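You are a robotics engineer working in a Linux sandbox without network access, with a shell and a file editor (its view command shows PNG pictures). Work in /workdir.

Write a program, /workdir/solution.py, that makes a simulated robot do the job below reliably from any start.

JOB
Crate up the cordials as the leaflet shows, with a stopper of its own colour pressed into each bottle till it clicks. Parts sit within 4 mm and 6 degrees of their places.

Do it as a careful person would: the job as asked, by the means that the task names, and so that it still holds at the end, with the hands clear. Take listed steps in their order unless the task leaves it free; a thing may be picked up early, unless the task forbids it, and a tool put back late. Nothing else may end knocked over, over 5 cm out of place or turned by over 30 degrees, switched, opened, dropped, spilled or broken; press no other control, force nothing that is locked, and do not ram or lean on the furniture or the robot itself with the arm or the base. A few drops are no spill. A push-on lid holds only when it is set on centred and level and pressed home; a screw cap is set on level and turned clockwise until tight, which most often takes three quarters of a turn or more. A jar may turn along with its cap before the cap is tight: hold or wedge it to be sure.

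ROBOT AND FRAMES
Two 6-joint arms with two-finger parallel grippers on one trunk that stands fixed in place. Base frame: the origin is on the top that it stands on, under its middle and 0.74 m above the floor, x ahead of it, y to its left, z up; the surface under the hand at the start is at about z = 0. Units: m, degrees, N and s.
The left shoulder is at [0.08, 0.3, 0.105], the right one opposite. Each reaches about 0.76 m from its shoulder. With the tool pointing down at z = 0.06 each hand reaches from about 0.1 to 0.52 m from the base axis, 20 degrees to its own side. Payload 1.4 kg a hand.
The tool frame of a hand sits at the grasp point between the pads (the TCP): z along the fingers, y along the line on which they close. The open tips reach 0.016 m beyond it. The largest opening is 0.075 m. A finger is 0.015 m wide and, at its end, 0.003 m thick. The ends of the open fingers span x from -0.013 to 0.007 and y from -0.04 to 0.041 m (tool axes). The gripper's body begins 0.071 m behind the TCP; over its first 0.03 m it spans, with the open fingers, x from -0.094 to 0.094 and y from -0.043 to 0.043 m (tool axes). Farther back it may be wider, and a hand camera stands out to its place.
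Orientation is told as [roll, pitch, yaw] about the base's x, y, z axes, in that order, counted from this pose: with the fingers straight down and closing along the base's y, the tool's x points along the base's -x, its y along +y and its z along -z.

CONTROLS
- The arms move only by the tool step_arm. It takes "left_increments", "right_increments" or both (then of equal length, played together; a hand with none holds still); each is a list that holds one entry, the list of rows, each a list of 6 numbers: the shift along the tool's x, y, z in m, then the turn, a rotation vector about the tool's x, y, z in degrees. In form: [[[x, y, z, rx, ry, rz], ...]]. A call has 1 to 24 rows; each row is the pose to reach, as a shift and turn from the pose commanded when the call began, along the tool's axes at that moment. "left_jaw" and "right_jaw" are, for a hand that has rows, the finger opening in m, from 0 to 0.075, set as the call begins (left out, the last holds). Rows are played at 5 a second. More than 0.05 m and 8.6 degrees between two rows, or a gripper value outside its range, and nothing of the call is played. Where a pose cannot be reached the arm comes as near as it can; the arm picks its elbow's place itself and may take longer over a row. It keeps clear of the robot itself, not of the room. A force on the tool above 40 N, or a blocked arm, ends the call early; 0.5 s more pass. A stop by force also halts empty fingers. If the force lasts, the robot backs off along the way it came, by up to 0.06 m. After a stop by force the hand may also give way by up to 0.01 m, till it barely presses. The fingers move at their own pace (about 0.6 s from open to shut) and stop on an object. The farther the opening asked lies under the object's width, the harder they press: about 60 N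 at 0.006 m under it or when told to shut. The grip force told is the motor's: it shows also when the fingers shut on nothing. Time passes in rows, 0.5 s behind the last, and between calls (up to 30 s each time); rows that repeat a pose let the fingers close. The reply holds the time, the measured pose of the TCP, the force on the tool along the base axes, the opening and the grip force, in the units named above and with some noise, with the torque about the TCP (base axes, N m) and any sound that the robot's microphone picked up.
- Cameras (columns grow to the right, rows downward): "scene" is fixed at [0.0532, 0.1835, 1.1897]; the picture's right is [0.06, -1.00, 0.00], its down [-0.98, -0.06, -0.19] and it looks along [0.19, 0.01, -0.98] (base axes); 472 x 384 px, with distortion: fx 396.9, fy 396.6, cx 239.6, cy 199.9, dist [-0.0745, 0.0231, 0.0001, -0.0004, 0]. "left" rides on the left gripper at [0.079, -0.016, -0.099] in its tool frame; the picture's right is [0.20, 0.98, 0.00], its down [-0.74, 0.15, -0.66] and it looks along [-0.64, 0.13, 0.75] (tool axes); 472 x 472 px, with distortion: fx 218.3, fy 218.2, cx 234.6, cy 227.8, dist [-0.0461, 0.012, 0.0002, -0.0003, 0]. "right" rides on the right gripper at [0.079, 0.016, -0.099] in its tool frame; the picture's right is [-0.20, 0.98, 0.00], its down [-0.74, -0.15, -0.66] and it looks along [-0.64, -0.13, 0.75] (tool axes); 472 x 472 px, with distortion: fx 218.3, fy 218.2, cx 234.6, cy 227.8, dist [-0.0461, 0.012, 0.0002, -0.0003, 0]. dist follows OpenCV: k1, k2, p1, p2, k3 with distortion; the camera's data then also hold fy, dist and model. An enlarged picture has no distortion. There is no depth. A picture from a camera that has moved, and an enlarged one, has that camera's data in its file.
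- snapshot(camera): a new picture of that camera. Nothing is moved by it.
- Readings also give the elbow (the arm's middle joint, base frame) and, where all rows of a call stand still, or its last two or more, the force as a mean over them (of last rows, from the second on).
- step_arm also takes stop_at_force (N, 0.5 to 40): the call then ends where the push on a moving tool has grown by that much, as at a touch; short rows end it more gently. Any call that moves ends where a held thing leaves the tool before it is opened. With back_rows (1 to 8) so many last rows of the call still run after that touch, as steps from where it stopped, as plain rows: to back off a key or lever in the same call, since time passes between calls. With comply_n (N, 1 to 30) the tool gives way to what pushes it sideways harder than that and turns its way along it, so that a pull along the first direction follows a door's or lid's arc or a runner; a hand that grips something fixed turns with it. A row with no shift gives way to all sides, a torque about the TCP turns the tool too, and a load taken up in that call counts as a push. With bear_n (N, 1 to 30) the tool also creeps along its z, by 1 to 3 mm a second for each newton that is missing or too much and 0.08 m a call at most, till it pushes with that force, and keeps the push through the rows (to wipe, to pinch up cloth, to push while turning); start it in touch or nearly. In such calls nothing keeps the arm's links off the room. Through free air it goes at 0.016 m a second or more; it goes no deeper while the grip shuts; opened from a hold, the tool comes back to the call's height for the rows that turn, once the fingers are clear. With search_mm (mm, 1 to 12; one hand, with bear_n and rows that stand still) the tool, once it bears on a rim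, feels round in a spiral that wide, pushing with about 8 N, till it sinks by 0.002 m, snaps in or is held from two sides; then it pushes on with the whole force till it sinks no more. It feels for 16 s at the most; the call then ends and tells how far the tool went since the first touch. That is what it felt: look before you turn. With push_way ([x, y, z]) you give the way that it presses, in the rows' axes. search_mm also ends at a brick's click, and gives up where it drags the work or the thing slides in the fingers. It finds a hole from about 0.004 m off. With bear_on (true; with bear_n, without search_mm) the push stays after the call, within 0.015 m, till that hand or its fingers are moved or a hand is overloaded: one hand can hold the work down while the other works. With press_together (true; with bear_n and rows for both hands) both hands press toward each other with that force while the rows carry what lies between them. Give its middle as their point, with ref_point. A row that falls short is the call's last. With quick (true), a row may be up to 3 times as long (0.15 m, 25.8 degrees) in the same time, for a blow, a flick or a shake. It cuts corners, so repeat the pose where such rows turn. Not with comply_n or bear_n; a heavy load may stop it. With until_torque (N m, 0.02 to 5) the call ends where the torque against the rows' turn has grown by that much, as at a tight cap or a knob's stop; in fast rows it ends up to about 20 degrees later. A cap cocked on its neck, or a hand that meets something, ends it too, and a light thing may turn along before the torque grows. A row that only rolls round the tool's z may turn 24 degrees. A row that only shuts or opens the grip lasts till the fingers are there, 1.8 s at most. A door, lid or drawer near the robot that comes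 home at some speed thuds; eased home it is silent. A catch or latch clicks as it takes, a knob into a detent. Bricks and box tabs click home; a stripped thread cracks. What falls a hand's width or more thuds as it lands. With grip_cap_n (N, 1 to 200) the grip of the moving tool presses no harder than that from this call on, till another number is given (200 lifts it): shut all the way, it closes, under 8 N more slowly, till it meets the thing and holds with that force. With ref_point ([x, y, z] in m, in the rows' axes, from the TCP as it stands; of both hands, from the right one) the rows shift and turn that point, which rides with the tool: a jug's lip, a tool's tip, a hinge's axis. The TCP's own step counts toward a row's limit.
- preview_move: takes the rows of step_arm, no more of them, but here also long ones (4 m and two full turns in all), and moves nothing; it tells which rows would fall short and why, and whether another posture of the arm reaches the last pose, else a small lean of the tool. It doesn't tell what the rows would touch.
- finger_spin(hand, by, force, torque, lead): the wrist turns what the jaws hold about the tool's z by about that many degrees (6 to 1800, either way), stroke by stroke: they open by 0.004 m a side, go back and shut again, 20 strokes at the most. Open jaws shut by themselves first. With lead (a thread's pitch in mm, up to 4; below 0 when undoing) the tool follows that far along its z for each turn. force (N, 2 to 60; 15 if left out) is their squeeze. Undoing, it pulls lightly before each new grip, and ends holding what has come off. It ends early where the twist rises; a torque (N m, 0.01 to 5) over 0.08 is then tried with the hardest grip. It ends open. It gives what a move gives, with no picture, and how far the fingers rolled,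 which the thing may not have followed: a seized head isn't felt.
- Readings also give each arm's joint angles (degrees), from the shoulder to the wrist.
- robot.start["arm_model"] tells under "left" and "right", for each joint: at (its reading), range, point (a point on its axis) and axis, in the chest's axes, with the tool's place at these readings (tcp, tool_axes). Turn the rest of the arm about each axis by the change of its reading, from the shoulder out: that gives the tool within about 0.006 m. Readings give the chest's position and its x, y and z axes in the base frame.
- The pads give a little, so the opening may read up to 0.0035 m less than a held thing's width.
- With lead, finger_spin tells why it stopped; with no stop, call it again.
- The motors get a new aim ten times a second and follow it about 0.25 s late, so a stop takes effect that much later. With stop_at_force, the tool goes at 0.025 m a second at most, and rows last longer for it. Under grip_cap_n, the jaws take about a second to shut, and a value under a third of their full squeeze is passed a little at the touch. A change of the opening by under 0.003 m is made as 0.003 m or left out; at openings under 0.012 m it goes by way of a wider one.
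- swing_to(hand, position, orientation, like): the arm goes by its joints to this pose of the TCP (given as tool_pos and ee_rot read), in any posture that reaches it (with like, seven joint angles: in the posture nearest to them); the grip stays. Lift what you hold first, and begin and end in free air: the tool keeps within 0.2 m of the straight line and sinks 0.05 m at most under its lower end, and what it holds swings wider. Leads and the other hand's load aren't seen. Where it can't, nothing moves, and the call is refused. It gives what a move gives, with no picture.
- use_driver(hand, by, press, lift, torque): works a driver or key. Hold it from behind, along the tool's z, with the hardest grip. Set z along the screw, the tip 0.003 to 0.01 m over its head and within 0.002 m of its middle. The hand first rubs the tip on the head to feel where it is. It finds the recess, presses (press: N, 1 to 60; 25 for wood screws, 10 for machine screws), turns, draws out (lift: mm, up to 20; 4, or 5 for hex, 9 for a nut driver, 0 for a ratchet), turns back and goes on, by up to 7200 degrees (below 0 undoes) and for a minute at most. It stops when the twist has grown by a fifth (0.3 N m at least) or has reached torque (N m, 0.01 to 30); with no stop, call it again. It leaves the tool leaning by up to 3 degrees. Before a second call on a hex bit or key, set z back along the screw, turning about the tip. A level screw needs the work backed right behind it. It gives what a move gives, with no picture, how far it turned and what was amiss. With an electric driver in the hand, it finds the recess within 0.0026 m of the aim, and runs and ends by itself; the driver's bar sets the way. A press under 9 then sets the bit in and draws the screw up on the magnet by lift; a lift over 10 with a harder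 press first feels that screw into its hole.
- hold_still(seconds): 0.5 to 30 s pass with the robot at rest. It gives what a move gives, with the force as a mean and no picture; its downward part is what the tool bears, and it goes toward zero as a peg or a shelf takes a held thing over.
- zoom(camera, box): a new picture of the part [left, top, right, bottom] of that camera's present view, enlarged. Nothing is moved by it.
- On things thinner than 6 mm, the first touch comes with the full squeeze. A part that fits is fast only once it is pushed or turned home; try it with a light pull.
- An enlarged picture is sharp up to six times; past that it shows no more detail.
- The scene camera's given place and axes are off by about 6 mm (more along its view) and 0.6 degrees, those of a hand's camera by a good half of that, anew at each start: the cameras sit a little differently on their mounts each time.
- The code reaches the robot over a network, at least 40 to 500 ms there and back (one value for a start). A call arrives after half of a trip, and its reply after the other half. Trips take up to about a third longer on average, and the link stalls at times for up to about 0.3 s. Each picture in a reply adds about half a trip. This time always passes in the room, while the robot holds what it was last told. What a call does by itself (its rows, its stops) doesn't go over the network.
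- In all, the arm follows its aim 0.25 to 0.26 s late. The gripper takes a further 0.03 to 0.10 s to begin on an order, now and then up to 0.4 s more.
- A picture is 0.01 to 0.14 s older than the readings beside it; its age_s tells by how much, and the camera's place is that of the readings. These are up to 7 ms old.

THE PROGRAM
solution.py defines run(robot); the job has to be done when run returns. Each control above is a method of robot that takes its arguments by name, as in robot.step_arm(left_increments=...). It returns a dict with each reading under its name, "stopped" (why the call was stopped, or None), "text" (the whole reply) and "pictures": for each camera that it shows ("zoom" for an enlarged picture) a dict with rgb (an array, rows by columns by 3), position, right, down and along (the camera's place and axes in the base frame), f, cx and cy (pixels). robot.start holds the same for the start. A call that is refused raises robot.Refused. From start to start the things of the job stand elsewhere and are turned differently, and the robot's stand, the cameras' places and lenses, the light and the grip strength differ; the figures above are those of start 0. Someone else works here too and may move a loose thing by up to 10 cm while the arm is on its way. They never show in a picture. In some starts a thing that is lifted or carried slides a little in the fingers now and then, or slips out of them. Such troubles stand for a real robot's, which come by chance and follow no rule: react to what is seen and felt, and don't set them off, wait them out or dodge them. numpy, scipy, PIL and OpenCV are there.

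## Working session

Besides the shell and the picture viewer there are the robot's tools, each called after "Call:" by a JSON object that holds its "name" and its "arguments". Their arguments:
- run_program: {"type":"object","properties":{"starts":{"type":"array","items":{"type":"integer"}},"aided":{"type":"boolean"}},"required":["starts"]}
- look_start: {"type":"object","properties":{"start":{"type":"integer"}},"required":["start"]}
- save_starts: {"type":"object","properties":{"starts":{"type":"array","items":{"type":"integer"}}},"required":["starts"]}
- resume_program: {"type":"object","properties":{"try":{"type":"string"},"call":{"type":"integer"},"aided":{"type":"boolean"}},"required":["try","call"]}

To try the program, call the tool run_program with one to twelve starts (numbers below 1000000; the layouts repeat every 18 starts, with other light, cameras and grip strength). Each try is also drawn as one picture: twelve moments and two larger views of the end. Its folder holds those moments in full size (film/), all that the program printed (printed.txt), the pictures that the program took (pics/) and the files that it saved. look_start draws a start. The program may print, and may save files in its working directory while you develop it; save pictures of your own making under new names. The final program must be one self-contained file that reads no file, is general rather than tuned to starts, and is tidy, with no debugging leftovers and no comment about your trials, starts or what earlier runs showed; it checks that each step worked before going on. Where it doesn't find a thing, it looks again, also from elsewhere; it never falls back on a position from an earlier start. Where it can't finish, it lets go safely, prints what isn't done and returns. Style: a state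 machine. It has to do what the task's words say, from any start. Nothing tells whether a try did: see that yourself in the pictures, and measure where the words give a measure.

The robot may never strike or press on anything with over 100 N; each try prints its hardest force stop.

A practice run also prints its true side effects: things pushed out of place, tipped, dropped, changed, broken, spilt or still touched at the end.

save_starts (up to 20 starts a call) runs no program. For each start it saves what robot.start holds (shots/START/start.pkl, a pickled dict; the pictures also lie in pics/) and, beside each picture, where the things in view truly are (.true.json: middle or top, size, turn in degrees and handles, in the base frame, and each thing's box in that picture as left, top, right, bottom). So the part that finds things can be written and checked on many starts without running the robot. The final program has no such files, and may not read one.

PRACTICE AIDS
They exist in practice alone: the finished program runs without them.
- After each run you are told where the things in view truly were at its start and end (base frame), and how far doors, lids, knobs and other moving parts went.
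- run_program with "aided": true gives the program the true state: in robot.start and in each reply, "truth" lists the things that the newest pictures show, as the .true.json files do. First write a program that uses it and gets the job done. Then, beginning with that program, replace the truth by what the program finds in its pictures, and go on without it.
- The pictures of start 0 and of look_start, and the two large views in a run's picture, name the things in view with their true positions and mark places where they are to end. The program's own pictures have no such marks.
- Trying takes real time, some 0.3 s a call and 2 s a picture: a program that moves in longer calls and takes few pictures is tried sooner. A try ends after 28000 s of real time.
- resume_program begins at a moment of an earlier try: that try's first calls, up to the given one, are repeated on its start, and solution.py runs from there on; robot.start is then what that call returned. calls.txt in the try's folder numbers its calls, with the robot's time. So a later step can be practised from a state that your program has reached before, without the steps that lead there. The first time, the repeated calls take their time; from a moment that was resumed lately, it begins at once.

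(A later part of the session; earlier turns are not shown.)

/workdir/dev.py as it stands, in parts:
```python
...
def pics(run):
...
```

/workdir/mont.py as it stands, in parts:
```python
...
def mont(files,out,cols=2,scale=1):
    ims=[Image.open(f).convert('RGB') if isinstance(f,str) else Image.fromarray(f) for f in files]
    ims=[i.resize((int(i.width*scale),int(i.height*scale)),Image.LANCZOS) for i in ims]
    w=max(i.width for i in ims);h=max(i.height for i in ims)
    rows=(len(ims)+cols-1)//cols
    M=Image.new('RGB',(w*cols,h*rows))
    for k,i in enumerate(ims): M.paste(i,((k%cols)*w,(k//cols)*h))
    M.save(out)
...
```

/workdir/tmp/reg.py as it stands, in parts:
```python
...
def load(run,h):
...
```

```bash
cd /workdir && ls -la . src tmp runs && cat src/geom.py
```

```text
.:
total 56
drwxr-xr-x  8 agent agent 4096 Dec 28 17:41 .
drwxr-xr-x 22 root  root  4096 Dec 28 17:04 ..
-rw-r--r--  1 agent agent 2399 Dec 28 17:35 dev.py
-rw-r--r--  1 agent agent  568 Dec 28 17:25 mont.py
drwxr-xr-x  2 agent agent 4096 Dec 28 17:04 pics
-rwxr-xr-x  1 agent agent  123 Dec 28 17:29 py
drwxr-xr-x 11 agent agent 4096 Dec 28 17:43 runs
drwxr-xr-x 20 agent agent 4096 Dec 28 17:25 shots
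-rw-r--r--  1 agent agent 4401 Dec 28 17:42 solution.py
drwxr-xr-x  2 agent agent 4096 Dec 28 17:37 src
drwxr-xr-x  3 agent agent 4096 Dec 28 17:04 start0
drwxr-xr-x  2 agent agent 4096 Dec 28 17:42 tmp

runs:
total 44
drwxr-xr-x 11 agent agent 4096 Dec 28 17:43 .
drwxr-xr-x  8 agent agent 4096 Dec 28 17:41 ..
drwxr-xr-x  4 agent agent 4096 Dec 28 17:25 002_start0
drwxr-xr-x  4 agent agent 4096 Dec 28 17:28 003_start3
drwxr-xr-x  4 agent agent 4096 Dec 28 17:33 004_start21
drwxr-xr-x  4 agent agent 4096 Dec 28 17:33 004_start3
drwxr-xr-x  4 agent agent 4096 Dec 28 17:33 004_start39
drwxr-xr-x  4 agent agent 4096 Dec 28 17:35 005_start3
drwxr-xr-x  4 agent agent 4096 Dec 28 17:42 006_start21
drwxr-xr-x  4 agent agent 4096 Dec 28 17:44 007_start14
drwxr-xr-x  4 agent agent 4096 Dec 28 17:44 007_start21

src:
total 20
drwxr-xr-x 2 agent agent 4096 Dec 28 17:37 .
drwxr-xr-x 8 agent agent 4096 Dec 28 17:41 ..
-rw-r--r-- 1 agent agent 2439 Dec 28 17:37 geom.py
-rw-r--r-- 1 agent agent 1646 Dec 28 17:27 kin0.py
-rw-r--r-- 1 agent agent  895 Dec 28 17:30 lab.py

tmp:
total 792
drwxr-xr-x 2 agent agent   4096 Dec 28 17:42 .
drwxr-xr-x 8 agent agent   4096 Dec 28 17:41 ..
-rw-r--r-- 1 agent agent  38153 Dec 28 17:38 004_start21.pkl
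-rw-r--r-- 1 agent agent  38153 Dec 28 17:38 004_start3.pkl
-rw-r--r-- 1 agent agent  38153 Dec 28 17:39 004_start39.pkl
-rw-r--r-- 1 agent agent 607625 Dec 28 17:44 a.png
-rw-r--r-- 1 agent agent  26255 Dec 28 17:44 b.png
-rw-r--r-- 1 agent agent   3060 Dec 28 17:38 ba.py
-rw-r--r-- 1 agent agent   1728 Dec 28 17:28 e1.py
-rw-r--r-- 1 agent agent   1604 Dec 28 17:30 e2.py
-rw-r--r-- 1 agent agent   1728 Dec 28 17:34 e3.py
-rw-r--r-- 1 agent agent   1476 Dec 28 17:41 e4.py
-rw-r--r-- 1 agent agent   1860 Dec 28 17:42 e5.py
-rw-r--r-- 1 agent agent   7832 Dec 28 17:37 ed.py
-rw-r--r-- 1 agent agent   2820 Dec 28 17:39 reg.py
-rw-r--r-- 1 agent agent   1183 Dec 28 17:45 t.py
import time

import cv2
import numpy as np
from scipy import ndimage

# ---------------------------------------------------------------- geometry

UP = np.array([0.0, 0.0, 1.0])
DEG = np.pi / 180
TOOL_DOWN = np.diag([-1.0, 1.0, -1.0])


def unit(v):
    v = np.asarray(v, float)
    return v / np.maximum(np.linalg.norm(v, axis=-1, keepdims=True), 1e-12)


def skew(v):
    return np.array([[0, -v[2], v[1]], [v[2], 0, -v[0]], [-v[1], v[0], 0.0]])


def rot(v):
    """Rotation matrix of a rotation vector."""
    return cv2.Rodrigues(np.array(v, float))[0]


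def rot_z(angle):
    c, s = np.cos(angle), np.sin(angle)
    return np.array([[c, -s, 0], [s, c, 0], [0, 0, 1.0]])


def rotvec(R):
    v = np.array([R[2, 1] - R[1, 2], R[0, 2] - R[2, 0], R[1, 0] - R[0, 1]]) / 2
    s, c = np.linalg.norm(v), (np.trace(R) - 1) / 2
    if c < -0.99:
        return cv2.Rodrigues(np.ascontiguousarray(R))[0].ravel()
    return v if s < 1e-9 else v * np.arctan2(s, c) / s


def pose(p=(0, 0, 0), R=None):
    T = np.eye(4)
    T[:3, 3] = p
    if R is not None:
        T[:3, :3] = R
    return T


def flat_pose(x, y, yaw=0.0, z=0.0):
    return pose((x, y, z), rot_z(yaw))


def inv(T):
    return pose(-T[:3, :3].T @ T[:3, 3], T[:3, :3].T)


def apply(T, X):
    return np.asarray(X, float) @ T[:3, :3].T + T[:3, 3]


def twist(x):
    """Pose of a small motion (shift, rotation vector)."""
    return pose(x[:3], rot(x[3:]))


def untwist(T):
    return np.r_[T[:3, 3], rotvec(T[:3, :3])]


def adjoint(T):
    """Carries a small motion from the frame T into the frame that T is given in."""
    A = np.zeros((6, 6))
    A[:3, :3] = A[3:, 3:] = T[:3, :3]
    A[:3, 3:] = skew(T[:3, 3]) @ T[:3, :3]
    return A


def orthonormal(R):
    u, _, vt = np.linalg.svd(R)
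    return u @ vt


def yaw_of(T):
    return np.arctan2(T[1, 0], T[0, 0])


def wrap(angle, period=2 * np.pi):
    return (angle + period / 2) % period - period / 2


def from_rpy(rpy):
    r, p, y = np.radians(rpy)
    return rot_z(y) @ rot([0, p, 0]) @ rot([r, 0, 0]) @ TOOL_DOWN


def to_rpy(R):
    M = R @ TOOL_DOWN
    angles = np.arctan2(M[2, 1], M[2, 2]), -np.arcsin(np.clip(M[2, 0], -1, 1)), np.arctan2(M[1, 0], M[0, 0])
    return [float(a / DEG) for a in angles]


def tool_turn(heading, lean, side=0.0):
    """Tool orientation whose fingers lean from straight down toward a heading."""
    return rot_z(heading) @ rot([0, -lean, 0]) @ rot([side, 0, 0]) @ TOOL_DOWN
```

```bash
cd /workdir && cat src/kin0.py src/lab.py && cat dev.py mont.py && cat tmp/ed.py
```

```text
import numpy as np, time, pickle
from scipy.spatial.transform import Rotation as Rot
R0=np.diag([-1.,1,-1])
def rpy2R(rpy): return Rot.from_euler('xyz',rpy,degrees=True).as_matrix()@R0
def R2rpy(R): return Rot.from_matrix(R@R0.T).as_euler('xyz',degrees=True)
def rv(v): return Rot.from_rotvec(v).as_matrix()
def tool(yaw,pitch,spin=0):
    return rv([0,0,np.radians(yaw)])@rv([0,-np.radians(pitch),0])@R0@rv([0,0,np.radians(spin)])
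class Kin:
    def __init__(s,start,hand):
        m=start['arm_model'][hand]; k=[0,1,3,4,5,6]
        s.q0=np.radians(np.array(m['at'])[k]); s.lim=np.radians(np.array(m['range'])[k])
        c=np.array([0,0,0.105])
        s.pt=np.array(m['point'])[k]+c; s.ax=np.array(m['axis'])[k]; s.ax/=np.linalg.norm(s.ax,axis=1)[:,None]
        s.p0=np.array(m['tcp'])+c; s.R0=np.array(m['tool_axes']).T
        u,_,vt=np.linalg.svd(s.R0); s.R0=u@vt
    def chain(s,q):
        R=np.eye(3);t=np.zeros(3);P=[];A=[]
        for i in range(6):
            P.append(R@s.pt[i]+t);A.append(R@s.ax[i])
            Ri=rv(s.ax[i]*(q[i]-s.q0[i])); t=t+R@(s.pt[i]-Ri@s.pt[i]); R=R@Ri
        return R@s.p0+t,R@s.R0,np.array(P),np.array(A)
    def fk(s,q): return s.chain(q)[:2]
    def ik(s,p,R,q=None):
        q=s.q0.copy() if q is None else q.copy()
        for it in range(80):
            pp,RR,P,A=s.chain(q)
            e=np.r_[p-pp,0.3*Rot.from_matrix(R@RR.T).as_rotvec()]
            if np.linalg.norm(e)<1e-5: return q
            J=np.r_[np.cross(A,pp-P).T,0.3*A.T]
            d=np.linalg.solve(J.T@J+1e-5*np.eye(6),J.T@e); d*=min(1,0.4/np.abs(d).max())
            q=np.clip(q+d,s.lim[:,0],s.lim[:,1])
        return None
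class Lab:
    def __init__(s,robot):
        s.robot=robot; s.log=[('start',{},robot.start)]; s.r=robot.start
        s.K={h:Kin(robot.start,h) for h in('left','right')}
    def call(s,name,**kw):
        try: r=getattr(s.robot,name)(**kw)
        except s.robot.Refused as e:
            print('refused',name,e); return None
        if 'left_tool_pos' in r: s.r=r
        s.log.append((name,kw,r)); return r
    def pose(s,h): return np.array(s.r[h+'_tool_pos']),rpy2R(s.r[h+'_ee_rot'])
    def q(s,h): return np.radians(np.array(s.r[h+'_joint angles'])[[0,1,3,4,5,6]])
    def go(s,h,p,R):
        q=s.K[h].ik(np.array(p),R)
        if q is None: print('no ik',p); return None
        return s.call('swing_to',hand=h,position=list(map(float,p)),orientation=list(map(float,R2rpy(R))),like=list(map(float,np.insert(np.degrees(q),2,0))))
    def save(s): pickle.dump(s.log,open('log.pkl','wb'))
import sys;sys.path.insert(0,'/workdir/src')
import numpy as np, cv2, pickle, json, glob
from scipy.spatial.transform import Rotation as Rot
from mont import mont
np.set_printoptions(precision=4,suppress=True,linewidth=170)
def camR(p):
    R=np.array([p['right'],p['down'],p['along']]).T
    u,_,vt=np.linalg.svd(R); return u@vt
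def proj(p,X,R=None,t=None):
    R=camR(p) if R is None else R; t=np.array(p['position']) if t is None else t
    Y=(np.atleast_2d(X)-t)@R
    z=np.maximum(Y[:,2],1e-3);x=Y[:,0]/z;y=Y[:,1]/z
    if p.get('dist') is not None:
        k1,k2,p1,p2,_=p['dist']; r2=np.minimum(x*x+y*y,3); d=1+k1*r2+k2*r2*r2
        x,y=x*d+2*p1*x*y+p2*(r2+2*x*x),y*d+p1*(r2+2*y*y)+2*p2*x*y
    return np.c_[p['f']*x+p['cx'],p.get('fy',p['f'])*y+p['cy']]
def Rz(d):
    return Rot.from_euler('z',d,degrees=True).as_matrix()
def box_edges(c,size,yaw):
    s=np.array(size)/2; V=np.array([[i,j,k] for i in(-1,1) for j in(-1,1) for k in(-1,1)])*s
    V=V@Rz(yaw).T+c
    return [(V[a],V[b]) for a in range(8) for b in range(a) if bin(a^b).count('1')==1]
def draw(img,p,segs,col=(0,255,0),R=None,t=None,sc=1):
    for a,b in segs:
        X=a+np.linspace(0,1,12)[:,None]*(b-a)
        uv=(proj(p,X,R,t)+0.5)*sc-0.5
        if np.abs(uv).max()<5000: cv2.polylines(img,[np.round(uv*16).astype(np.int32)],False,col,1,cv2.LINE_AA,4)
def circle(c,r,n=16):
    a=np.linspace(0,2*np.pi,n+1); P=np.c_[r*np.cos(a),r*np.sin(a),0*a]+c
    return list(zip(P[:-1],P[1:]))
def truth(i):
    T={}
    for c in ['scene','left','right']:
        for x in json.load(open(f'/workdir/shots/{i}/pics/000_{c}.true.json'))['things']:
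            T[(x['name'],tuple(x['centre']))]=x
    return list(T.values())
def truth_segs(T):
    S=[]
    for x in T:
        c=np.array(x['centre'])
        if 'stopper' in x['name']: S+=circle([c[0],c[1],0.029],0.015)
        elif 'bottle' in x['name']: S+=circle([c[0],c[1],0.165],0.013)+circle([c[0],c[1],0.0],0.026)
        elif 'leaf' not in x['name']: S+=box_edges(c,x['size'],x['yaw'])
    return S
def pics(run):
    log=pickle.load(open(glob.glob(f'/workdir/runs/{run}')[0]+'/log.pkl','rb')); out=[]; last=log[0][2]
    for n,kw,r in log:
        if 'left_tool_pos' in r: last=r
        if n=='start': continue
        for k,p in r['pictures'].items():
            p=dict(p); p['cam']=kw.get('camera',k); p['r']=last; p['zoom']=k=='zoom'; out.append(p)
    return log,out
import sys
from PIL import Image
def mont(files,out,cols=2,scale=1):
    ims=[Image.open(f).convert('RGB') if isinstance(f,str) else Image.fromarray(f) for f in files]
    ims=[i.resize((int(i.width*scale),int(i.height*scale)),Image.LANCZOS) for i in ims]
    w=max(i.width for i in ims);h=max(i.height for i in ims)
    rows=(len(ims)+cols-1)//cols
    M=Image.new('RGB',(w*cols,h*rows))
    for k,i in enumerate(ims): M.paste(i,((k%cols)*w,(k//cols)*h))
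    M.save(out)
if __name__=='__main__':
    mont(sys.argv[4:],sys.argv[1],int(sys.argv[2]),float(sys.argv[3]))
from geom import *
class View:
    def __init__(s,p):
        s.rgb=p['rgb']; s.f=np.array([p['f'],p.get('fy',p['f'])]); s.c=np.array([p['cx'],p['cy']])
        s.k=p['dist'][:2] if p.get('dist') is not None else (0,0)
        s.given=pose(p['position'],orthonormal(np.array([p['right'],p['down'],p['along']]).T))
        s.log=np.log(s.rgb.astype(np.float32)+20); s.h,s.w=s.rgb.shape[:2]
        s.mask=np.zeros((s.h,s.w),bool)
    def project(s,Y):
        xy=Y[...,:2]/np.maximum(Y[...,2:],1e-3); r2=np.minimum((xy**2).sum(-1,keepdims=True),3)
        return xy*(1+s.k[0]*r2+s.k[1]*r2*r2)*s.f+s.c
    def rays(s,uv):
        d=(np.asarray(uv,float)-s.c)/s.f; xy=d
        for _ in range(6):
            r2=(xy**2).sum(-1,keepdims=True); xy=d/(1+s.k[0]*r2+s.k[1]*r2*r2)
        return np.concatenate([xy,np.ones_like(xy[...,:1])],-1)
LIGHT=unit([1,1,1.2]);ANY=np.zeros(3)
def seg(a,b,step,side=(0,0,0),tone=ANY):
    a,b=np.array(a,float),np.array(b,float); n=max(1,int(round(np.linalg.norm(b-a)/step)))
    X=a+((np.arange(n)+.5)/n)[:,None]*(b-a); return np.c_[X,np.tile(np.r_[unit(b-a),side,tone],(n,1))]
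def rect(x,y,z,step,sg=1):
    P=np.array([(-x,-y,z),(x,-y,z),(x,y,z),(-x,y,z)]); return [seg(P[i],P[(i+1)%4],step,sg*np.cross(UP,unit(P[(i+1)%4]-P[i])),LIGHT) for i in range(4)]
def ring(r,z,n=16,c=(0,0),tone=ANY):
    a=(np.arange(n)+.5)*2*np.pi/n; return np.c_[c[0]+r*np.cos(a),c[1]+r*np.sin(a),z+0*a,-np.sin(a),np.cos(a),0*a,np.cos(a),np.sin(a),0*a,np.tile(tone,(n,1))]
def hits_box(C,X,lo,hi):
    d=X-C; d=np.where(np.abs(d)<1e-9,1e-9,d); a=(np.array(lo)-C)/d; b=(np.array(hi)-C)/d
    t0=np.minimum(a,b).max(1); t1=np.maximum(a,b).min(1)
    return (t0<t1)&(t0<1)&(t1>0)
def hits_cyl(C,X,r,z0,z1):
    d=X-C; A=(d[:,:2]**2).sum(1)+1e-12; B=d[:,:2]@C[:2]; disc=B*B-A*(C[:2]@C[:2]-r*r); sq=np.sqrt(np.maximum(disc,0))
    dz=np.where(np.abs(d[:,2])<1e-9,1e-9,d[:,2]); a=(z0-C[2])/dz; b=(z1-C[2])/dz
    t0=np.maximum((-B-sq)/A,np.minimum(a,b)); t1=np.minimum((-B+sq)/A,np.maximum(a,b))
    return (disc>0)&(t0<t1)&(t0<1)&(t1>0)
class Shape:
    boxes=();cyls=()
    def hides(s,C,X,m):
        h=np.zeros(len(X),bool)
        for lo,hi in s.boxes: h|=hits_box(C,X,np.array(lo)-m,np.array(hi)+m)
        for r,z0,z1 in s.cyls: h|=hits_cyl(C,X,r+m,z0-m,z1+m)
        return h
class Crate(Shape):
    L,W,H,l,w=0.0965,0.065,0.074,0.0865,0.057
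    def __init__(s):
        L,W,H,l,w=s.L,s.W,s.H,s.l,s.w
        s.boxes=[((-L,-W,0),(L,-w,H)),((-L,w,0),(L,W,H)),((-L,-W,0),(-l,W,H)),((l,-W,0),(L,W,H))]
    def edges(s,C,step):
        E=rect(s.L,s.W,s.H,step)+rect(s.l,s.w,s.H,step,-1)
        for i in(-1,1):
            for j in(-1,1):
                if (C[0]*i>s.L)!=(C[1]*j>s.W): E.append(seg((i*s.L,j*s.W,0.005),(i*s.L,j*s.W,s.H),step))
        return E
class Plate(Shape):
    def __init__(s,half): s.half=half; s.boxes=[((-half,-.002,0),(half,.002,.086))]
    def edges(s,C,step):
        y=0.002*np.sign(C[1]); h=s.half
        E=[seg((-h,y,.086),(h,y,.086),step,(0,-y*500,0),LIGHT),seg((-h,-y,.086),(h,-y,.086),step)]
        for i in(-1,1): E.append(seg((i*h,-y if C[0]*i>h else y,.02),(i*h,-y if C[0]*i>h else y,.086),step))
        return E
class Strip(Shape):
    L,W,H,pitch,r=0.15,0.021,0.014,0.05,0.0102
    def __init__(s): s.boxes=[((-s.L,-s.W,0),(s.L,s.W,s.H))]
    def edges(s,C,step):
        return rect(s.L,s.W,s.H,step)+[ring(s.r,s.H,8,((i-2.5)*s.pitch,0),LIGHT) for i in range(6)]
class Stopper(Shape):
    cyls=[(0.015,0.014,0.0275)]
    def edges(s,C,step):
        a=np.arctan2(C[1],C[0]); E=[]
        X=ring(.015,.0275,14); far=X[:,:2]@C[:2]<0; E.append(X[far])
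        X=ring(.015,.0145,14); E.append(X[~far])
        return E
class Bottle(Shape):
    cyls=[(0.026,0,0.11),(0.014,0.11,0.165)]
    def edges(s,C,step):
        a=np.arctan2(C[1],C[0]); d=np.arccos(min(1,.026/np.hypot(C[0],C[1])))
        return [seg((.026*np.cos(a+k*d),.026*np.sin(a+k*d),.01),(.026*np.cos(a+k*d),.026*np.sin(a+k*d),.09),step) for k in(-1,1)]
def samples(view,C,bodies,which,px=9):
    """returns world pts, tangents, body index, edge id"""
    out=[];k=0
    for i in which:
        sh,T=bodies[i]; Cl=apply(inv(T),C[:3,3]); step=max(0.003,px*np.linalg.norm(Cl)/view.f[0])
        for A in sh.edges(Cl,step):
            X=A[:,:3]
            out.append((apply(T,X),np.c_[A[:,3:6]@T[:3,:3].T,A[:,6:9]@T[:3,:3].T,A[:,9:]],np.full(len(X),i),np.full(len(X),k)));k+=1
    X,D,B,E=[np.concatenate(a) for a in zip(*out)]
    Y=apply(inv(C),X); uv=view.project(Y)
    ok=(Y[:,2]>.02)&(uv>4).all(1)&(uv[:,0]<view.w-5)&(uv[:,1]<view.h-5)
    for i,(sh,T) in enumerate(bodies):
        Ti=inv(T); ok&=~np.where(B==i,sh.hides(apply(Ti,C[:3,3]),apply(Ti,X),-.0005),sh.hides(apply(Ti,C[:3,3]),apply(Ti,X),.002))
    ok[ok]=~view.mask[uv[ok,1].astype(int),uv[ok,0].astype(int)]
    return X[ok],D[ok],B[ok],E[ok]
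def linearise(view,C,X,D):
    Ci=inv(C); Y=apply(Ci,X); uv=view.project(Y); e=1e-5
    G=np.stack([(view.project(Y+e*Ci[:3,j])-uv)/e for j in range(3)],-1)
    t=unit(np.einsum('nij,nj->ni',G,D[:,:3])); n=np.c_[-t[:,1],t[:,0]]
    g=np.einsum('ni,nij->nj',n,G); sg=np.where((g*D[:,3:6]).sum(1)<0,-1,1)[:,None]; g*=sg; n*=sg
    return uv,n,t,np.c_[g,np.cross(X,g)]
def profiles(view,uv,n,t,reach,tone):
    s=np.arange(-reach-5,reach+5.01,0.5); w=np.arange(-3,3.1,1.5)
    P=(uv[:,None,None]+s[None,:,None,None]*n[:,None,None]+w[None,None,:,None]*t[:,None,None]).astype(np.float32).reshape(len(uv),-1,2)
    v=cv2.remap(view.log,P,None,cv2.INTER_LINEAR,borderMode=cv2.BORDER_REPLICATE).reshape(len(uv),len(s),len(w),3).mean(2)
    d=2*(ndimage.gaussian_filter1d(v,1.6,axis=1,order=1)-ndimage.gaussian_filter1d(v,6,axis=1,order=1))
    raw=2*ndimage.gaussian_filter1d(v,1.6,axis=1,order=1)
    m=np.where((d*raw).sum(-1)>0,np.linalg.norm(d,axis=-1),0)
    m=np.where(tone.any(1)[:,None],np.maximum(0,np.minimum((d*tone[:,None]).sum(-1),(raw*tone[:,None]).sum(-1))),m*.7)
    return s[10:-10],m[:,10:-10]
def peaks(s,m,at,win):
    pk=np.zeros_like(m,bool); pk[:,1:-1]=(m[:,1:-1]>m[:,:-2])&(m[:,1:-1]>=m[:,2:])
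    sc=np.where(pk,np.sqrt(m)*np.exp(-.5*((s-at[:,None])/win)**2),0); k=np.clip(sc.argmax(1),1,len(s)-2); i=np.arange(len(m))
    a,b,c=m[i,k-1],m[i,k],m[i,k+1]
    return s[k]+0.25*(a-c)/np.minimum(a-2*b+c,-1e-9)*(sc[i,k]>0),np.where(sc[i,k]>0,b,0)
def search(s,m,J,S,rng):
    q=m/(m+0.08); w,V=np.linalg.eigh(S); A=V*np.sqrt(np.maximum(w,0)); JA=J@A
    Z=rng.normal(size=(2500,6)); base=np.arange(len(m))*len(s)
    spread=np.sqrt((JA**2).sum(1).mean()); H=JA.T@JA/len(m)
    for blur in [b for b in (6,4,2.8,2,1.4,1,0.7) if b<max(spread*.6,1.1)]:
        qq=ndimage.gaussian_filter1d(q,2*blur,axis=1,mode='nearest').ravel()
        k=np.clip(((Z@JA.T-s[0])*2+.5).astype(int),0,len(s)-1)
        sc=qq[k+base].mean(1)-0.001*(Z**2).sum(1); o=np.argsort(-sc)[:40]; best=Z[o[0]]
        Lc=np.linalg.cholesky(np.linalg.inv(np.eye(6)*2+H*4/blur**2))
        Z=np.r_[Z[o],Z[o[(40*rng.random(800)**2).astype(int)]]+rng.normal(size=(800,6))@Lc.T]
    return A@best
def overlay(view,C,X,im=None,col=(0,255,0),sc=1):
    im=cv2.resize(view.rgb,None,fx=sc,fy=sc,interpolation=cv2.INTER_CUBIC) if im is None else im
    for u in (view.project(apply(inv(C),X))+.5)*sc-.5: cv2.circle(im,tuple(np.round(u*16).astype(int)),10,col,-1,cv2.LINE_AA,4)
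    return im
def fit_view(view,C,bodies,which,S,reach,rng):
    X,D,B,E=samples(view,C,bodies,which); uv,n,t,J=linearise(view,C,X,D); s,m=profiles(view,uv,n,t,reach,D[:,6:])
    x=search(s,m,J,S,rng); C=inv(twist(x))@C
    for win in(2,1.5,1,1):
        X,D,B,E=samples(view,C,bodies,which); uv,n,t,J=linearise(view,C,X,D); s,m=profiles(view,uv,n,t,5,D[:,6:])
        r,st=peaks(s,m,np.zeros(len(m)),win); w=st/(st+.03)/(1+(r/win)**2)**2
        x=np.linalg.solve(J.T@(J*w[:,None])+np.linalg.inv(S),J.T@(w*r)); C=inv(twist(x))@C
    return C,(X,B,E,J,r-J@x,w)
```

```bash
cd /workdir && ls runs/005_start3/pics | head -40; ./py -c "
from dev import *
log,P=pics('005_start3')
mont([P[i]['rgb'] for i in (1,3,4,6,7,9,10,12,13,14,16,17)],'tmp/a.png',4,0.85)
ims=[pickle.load(open(f'shots/{i}/start.pkl','rb'))['pictures']['scene']['rgb'] for i in range(18)]
mont(ims[:9],'tmp/b.png',3,1.1); mont(ims[9:],'tmp/c.png',3,1.1)
"
```

```text
000_left.json
000_left.png
000_right.json
000_right.png
000_scene.json
000_scene.png
005_left.json
005_left.png
007_zoom.json
007_zoom.png
010_left.json
010_left.png
011_zoom.json
011_zoom.png
012_zoom.json
012_zoom.png
016_left.json
016_left.png
017_zoom.json
017_zoom.png
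018_zoom.json
018_zoom.png
022_left.json
022_left.png
023_zoom.json
023_zoom.png
024_zoom.json
024_zoom.png
027_left.json
027_left.png
028_zoom.json
028_zoom.png
029_zoom.json
029_zoom.png
031_zoom.json
031_zoom.png
034_left.json
034_left.png
035_zoom.json
035_zoom.png
```

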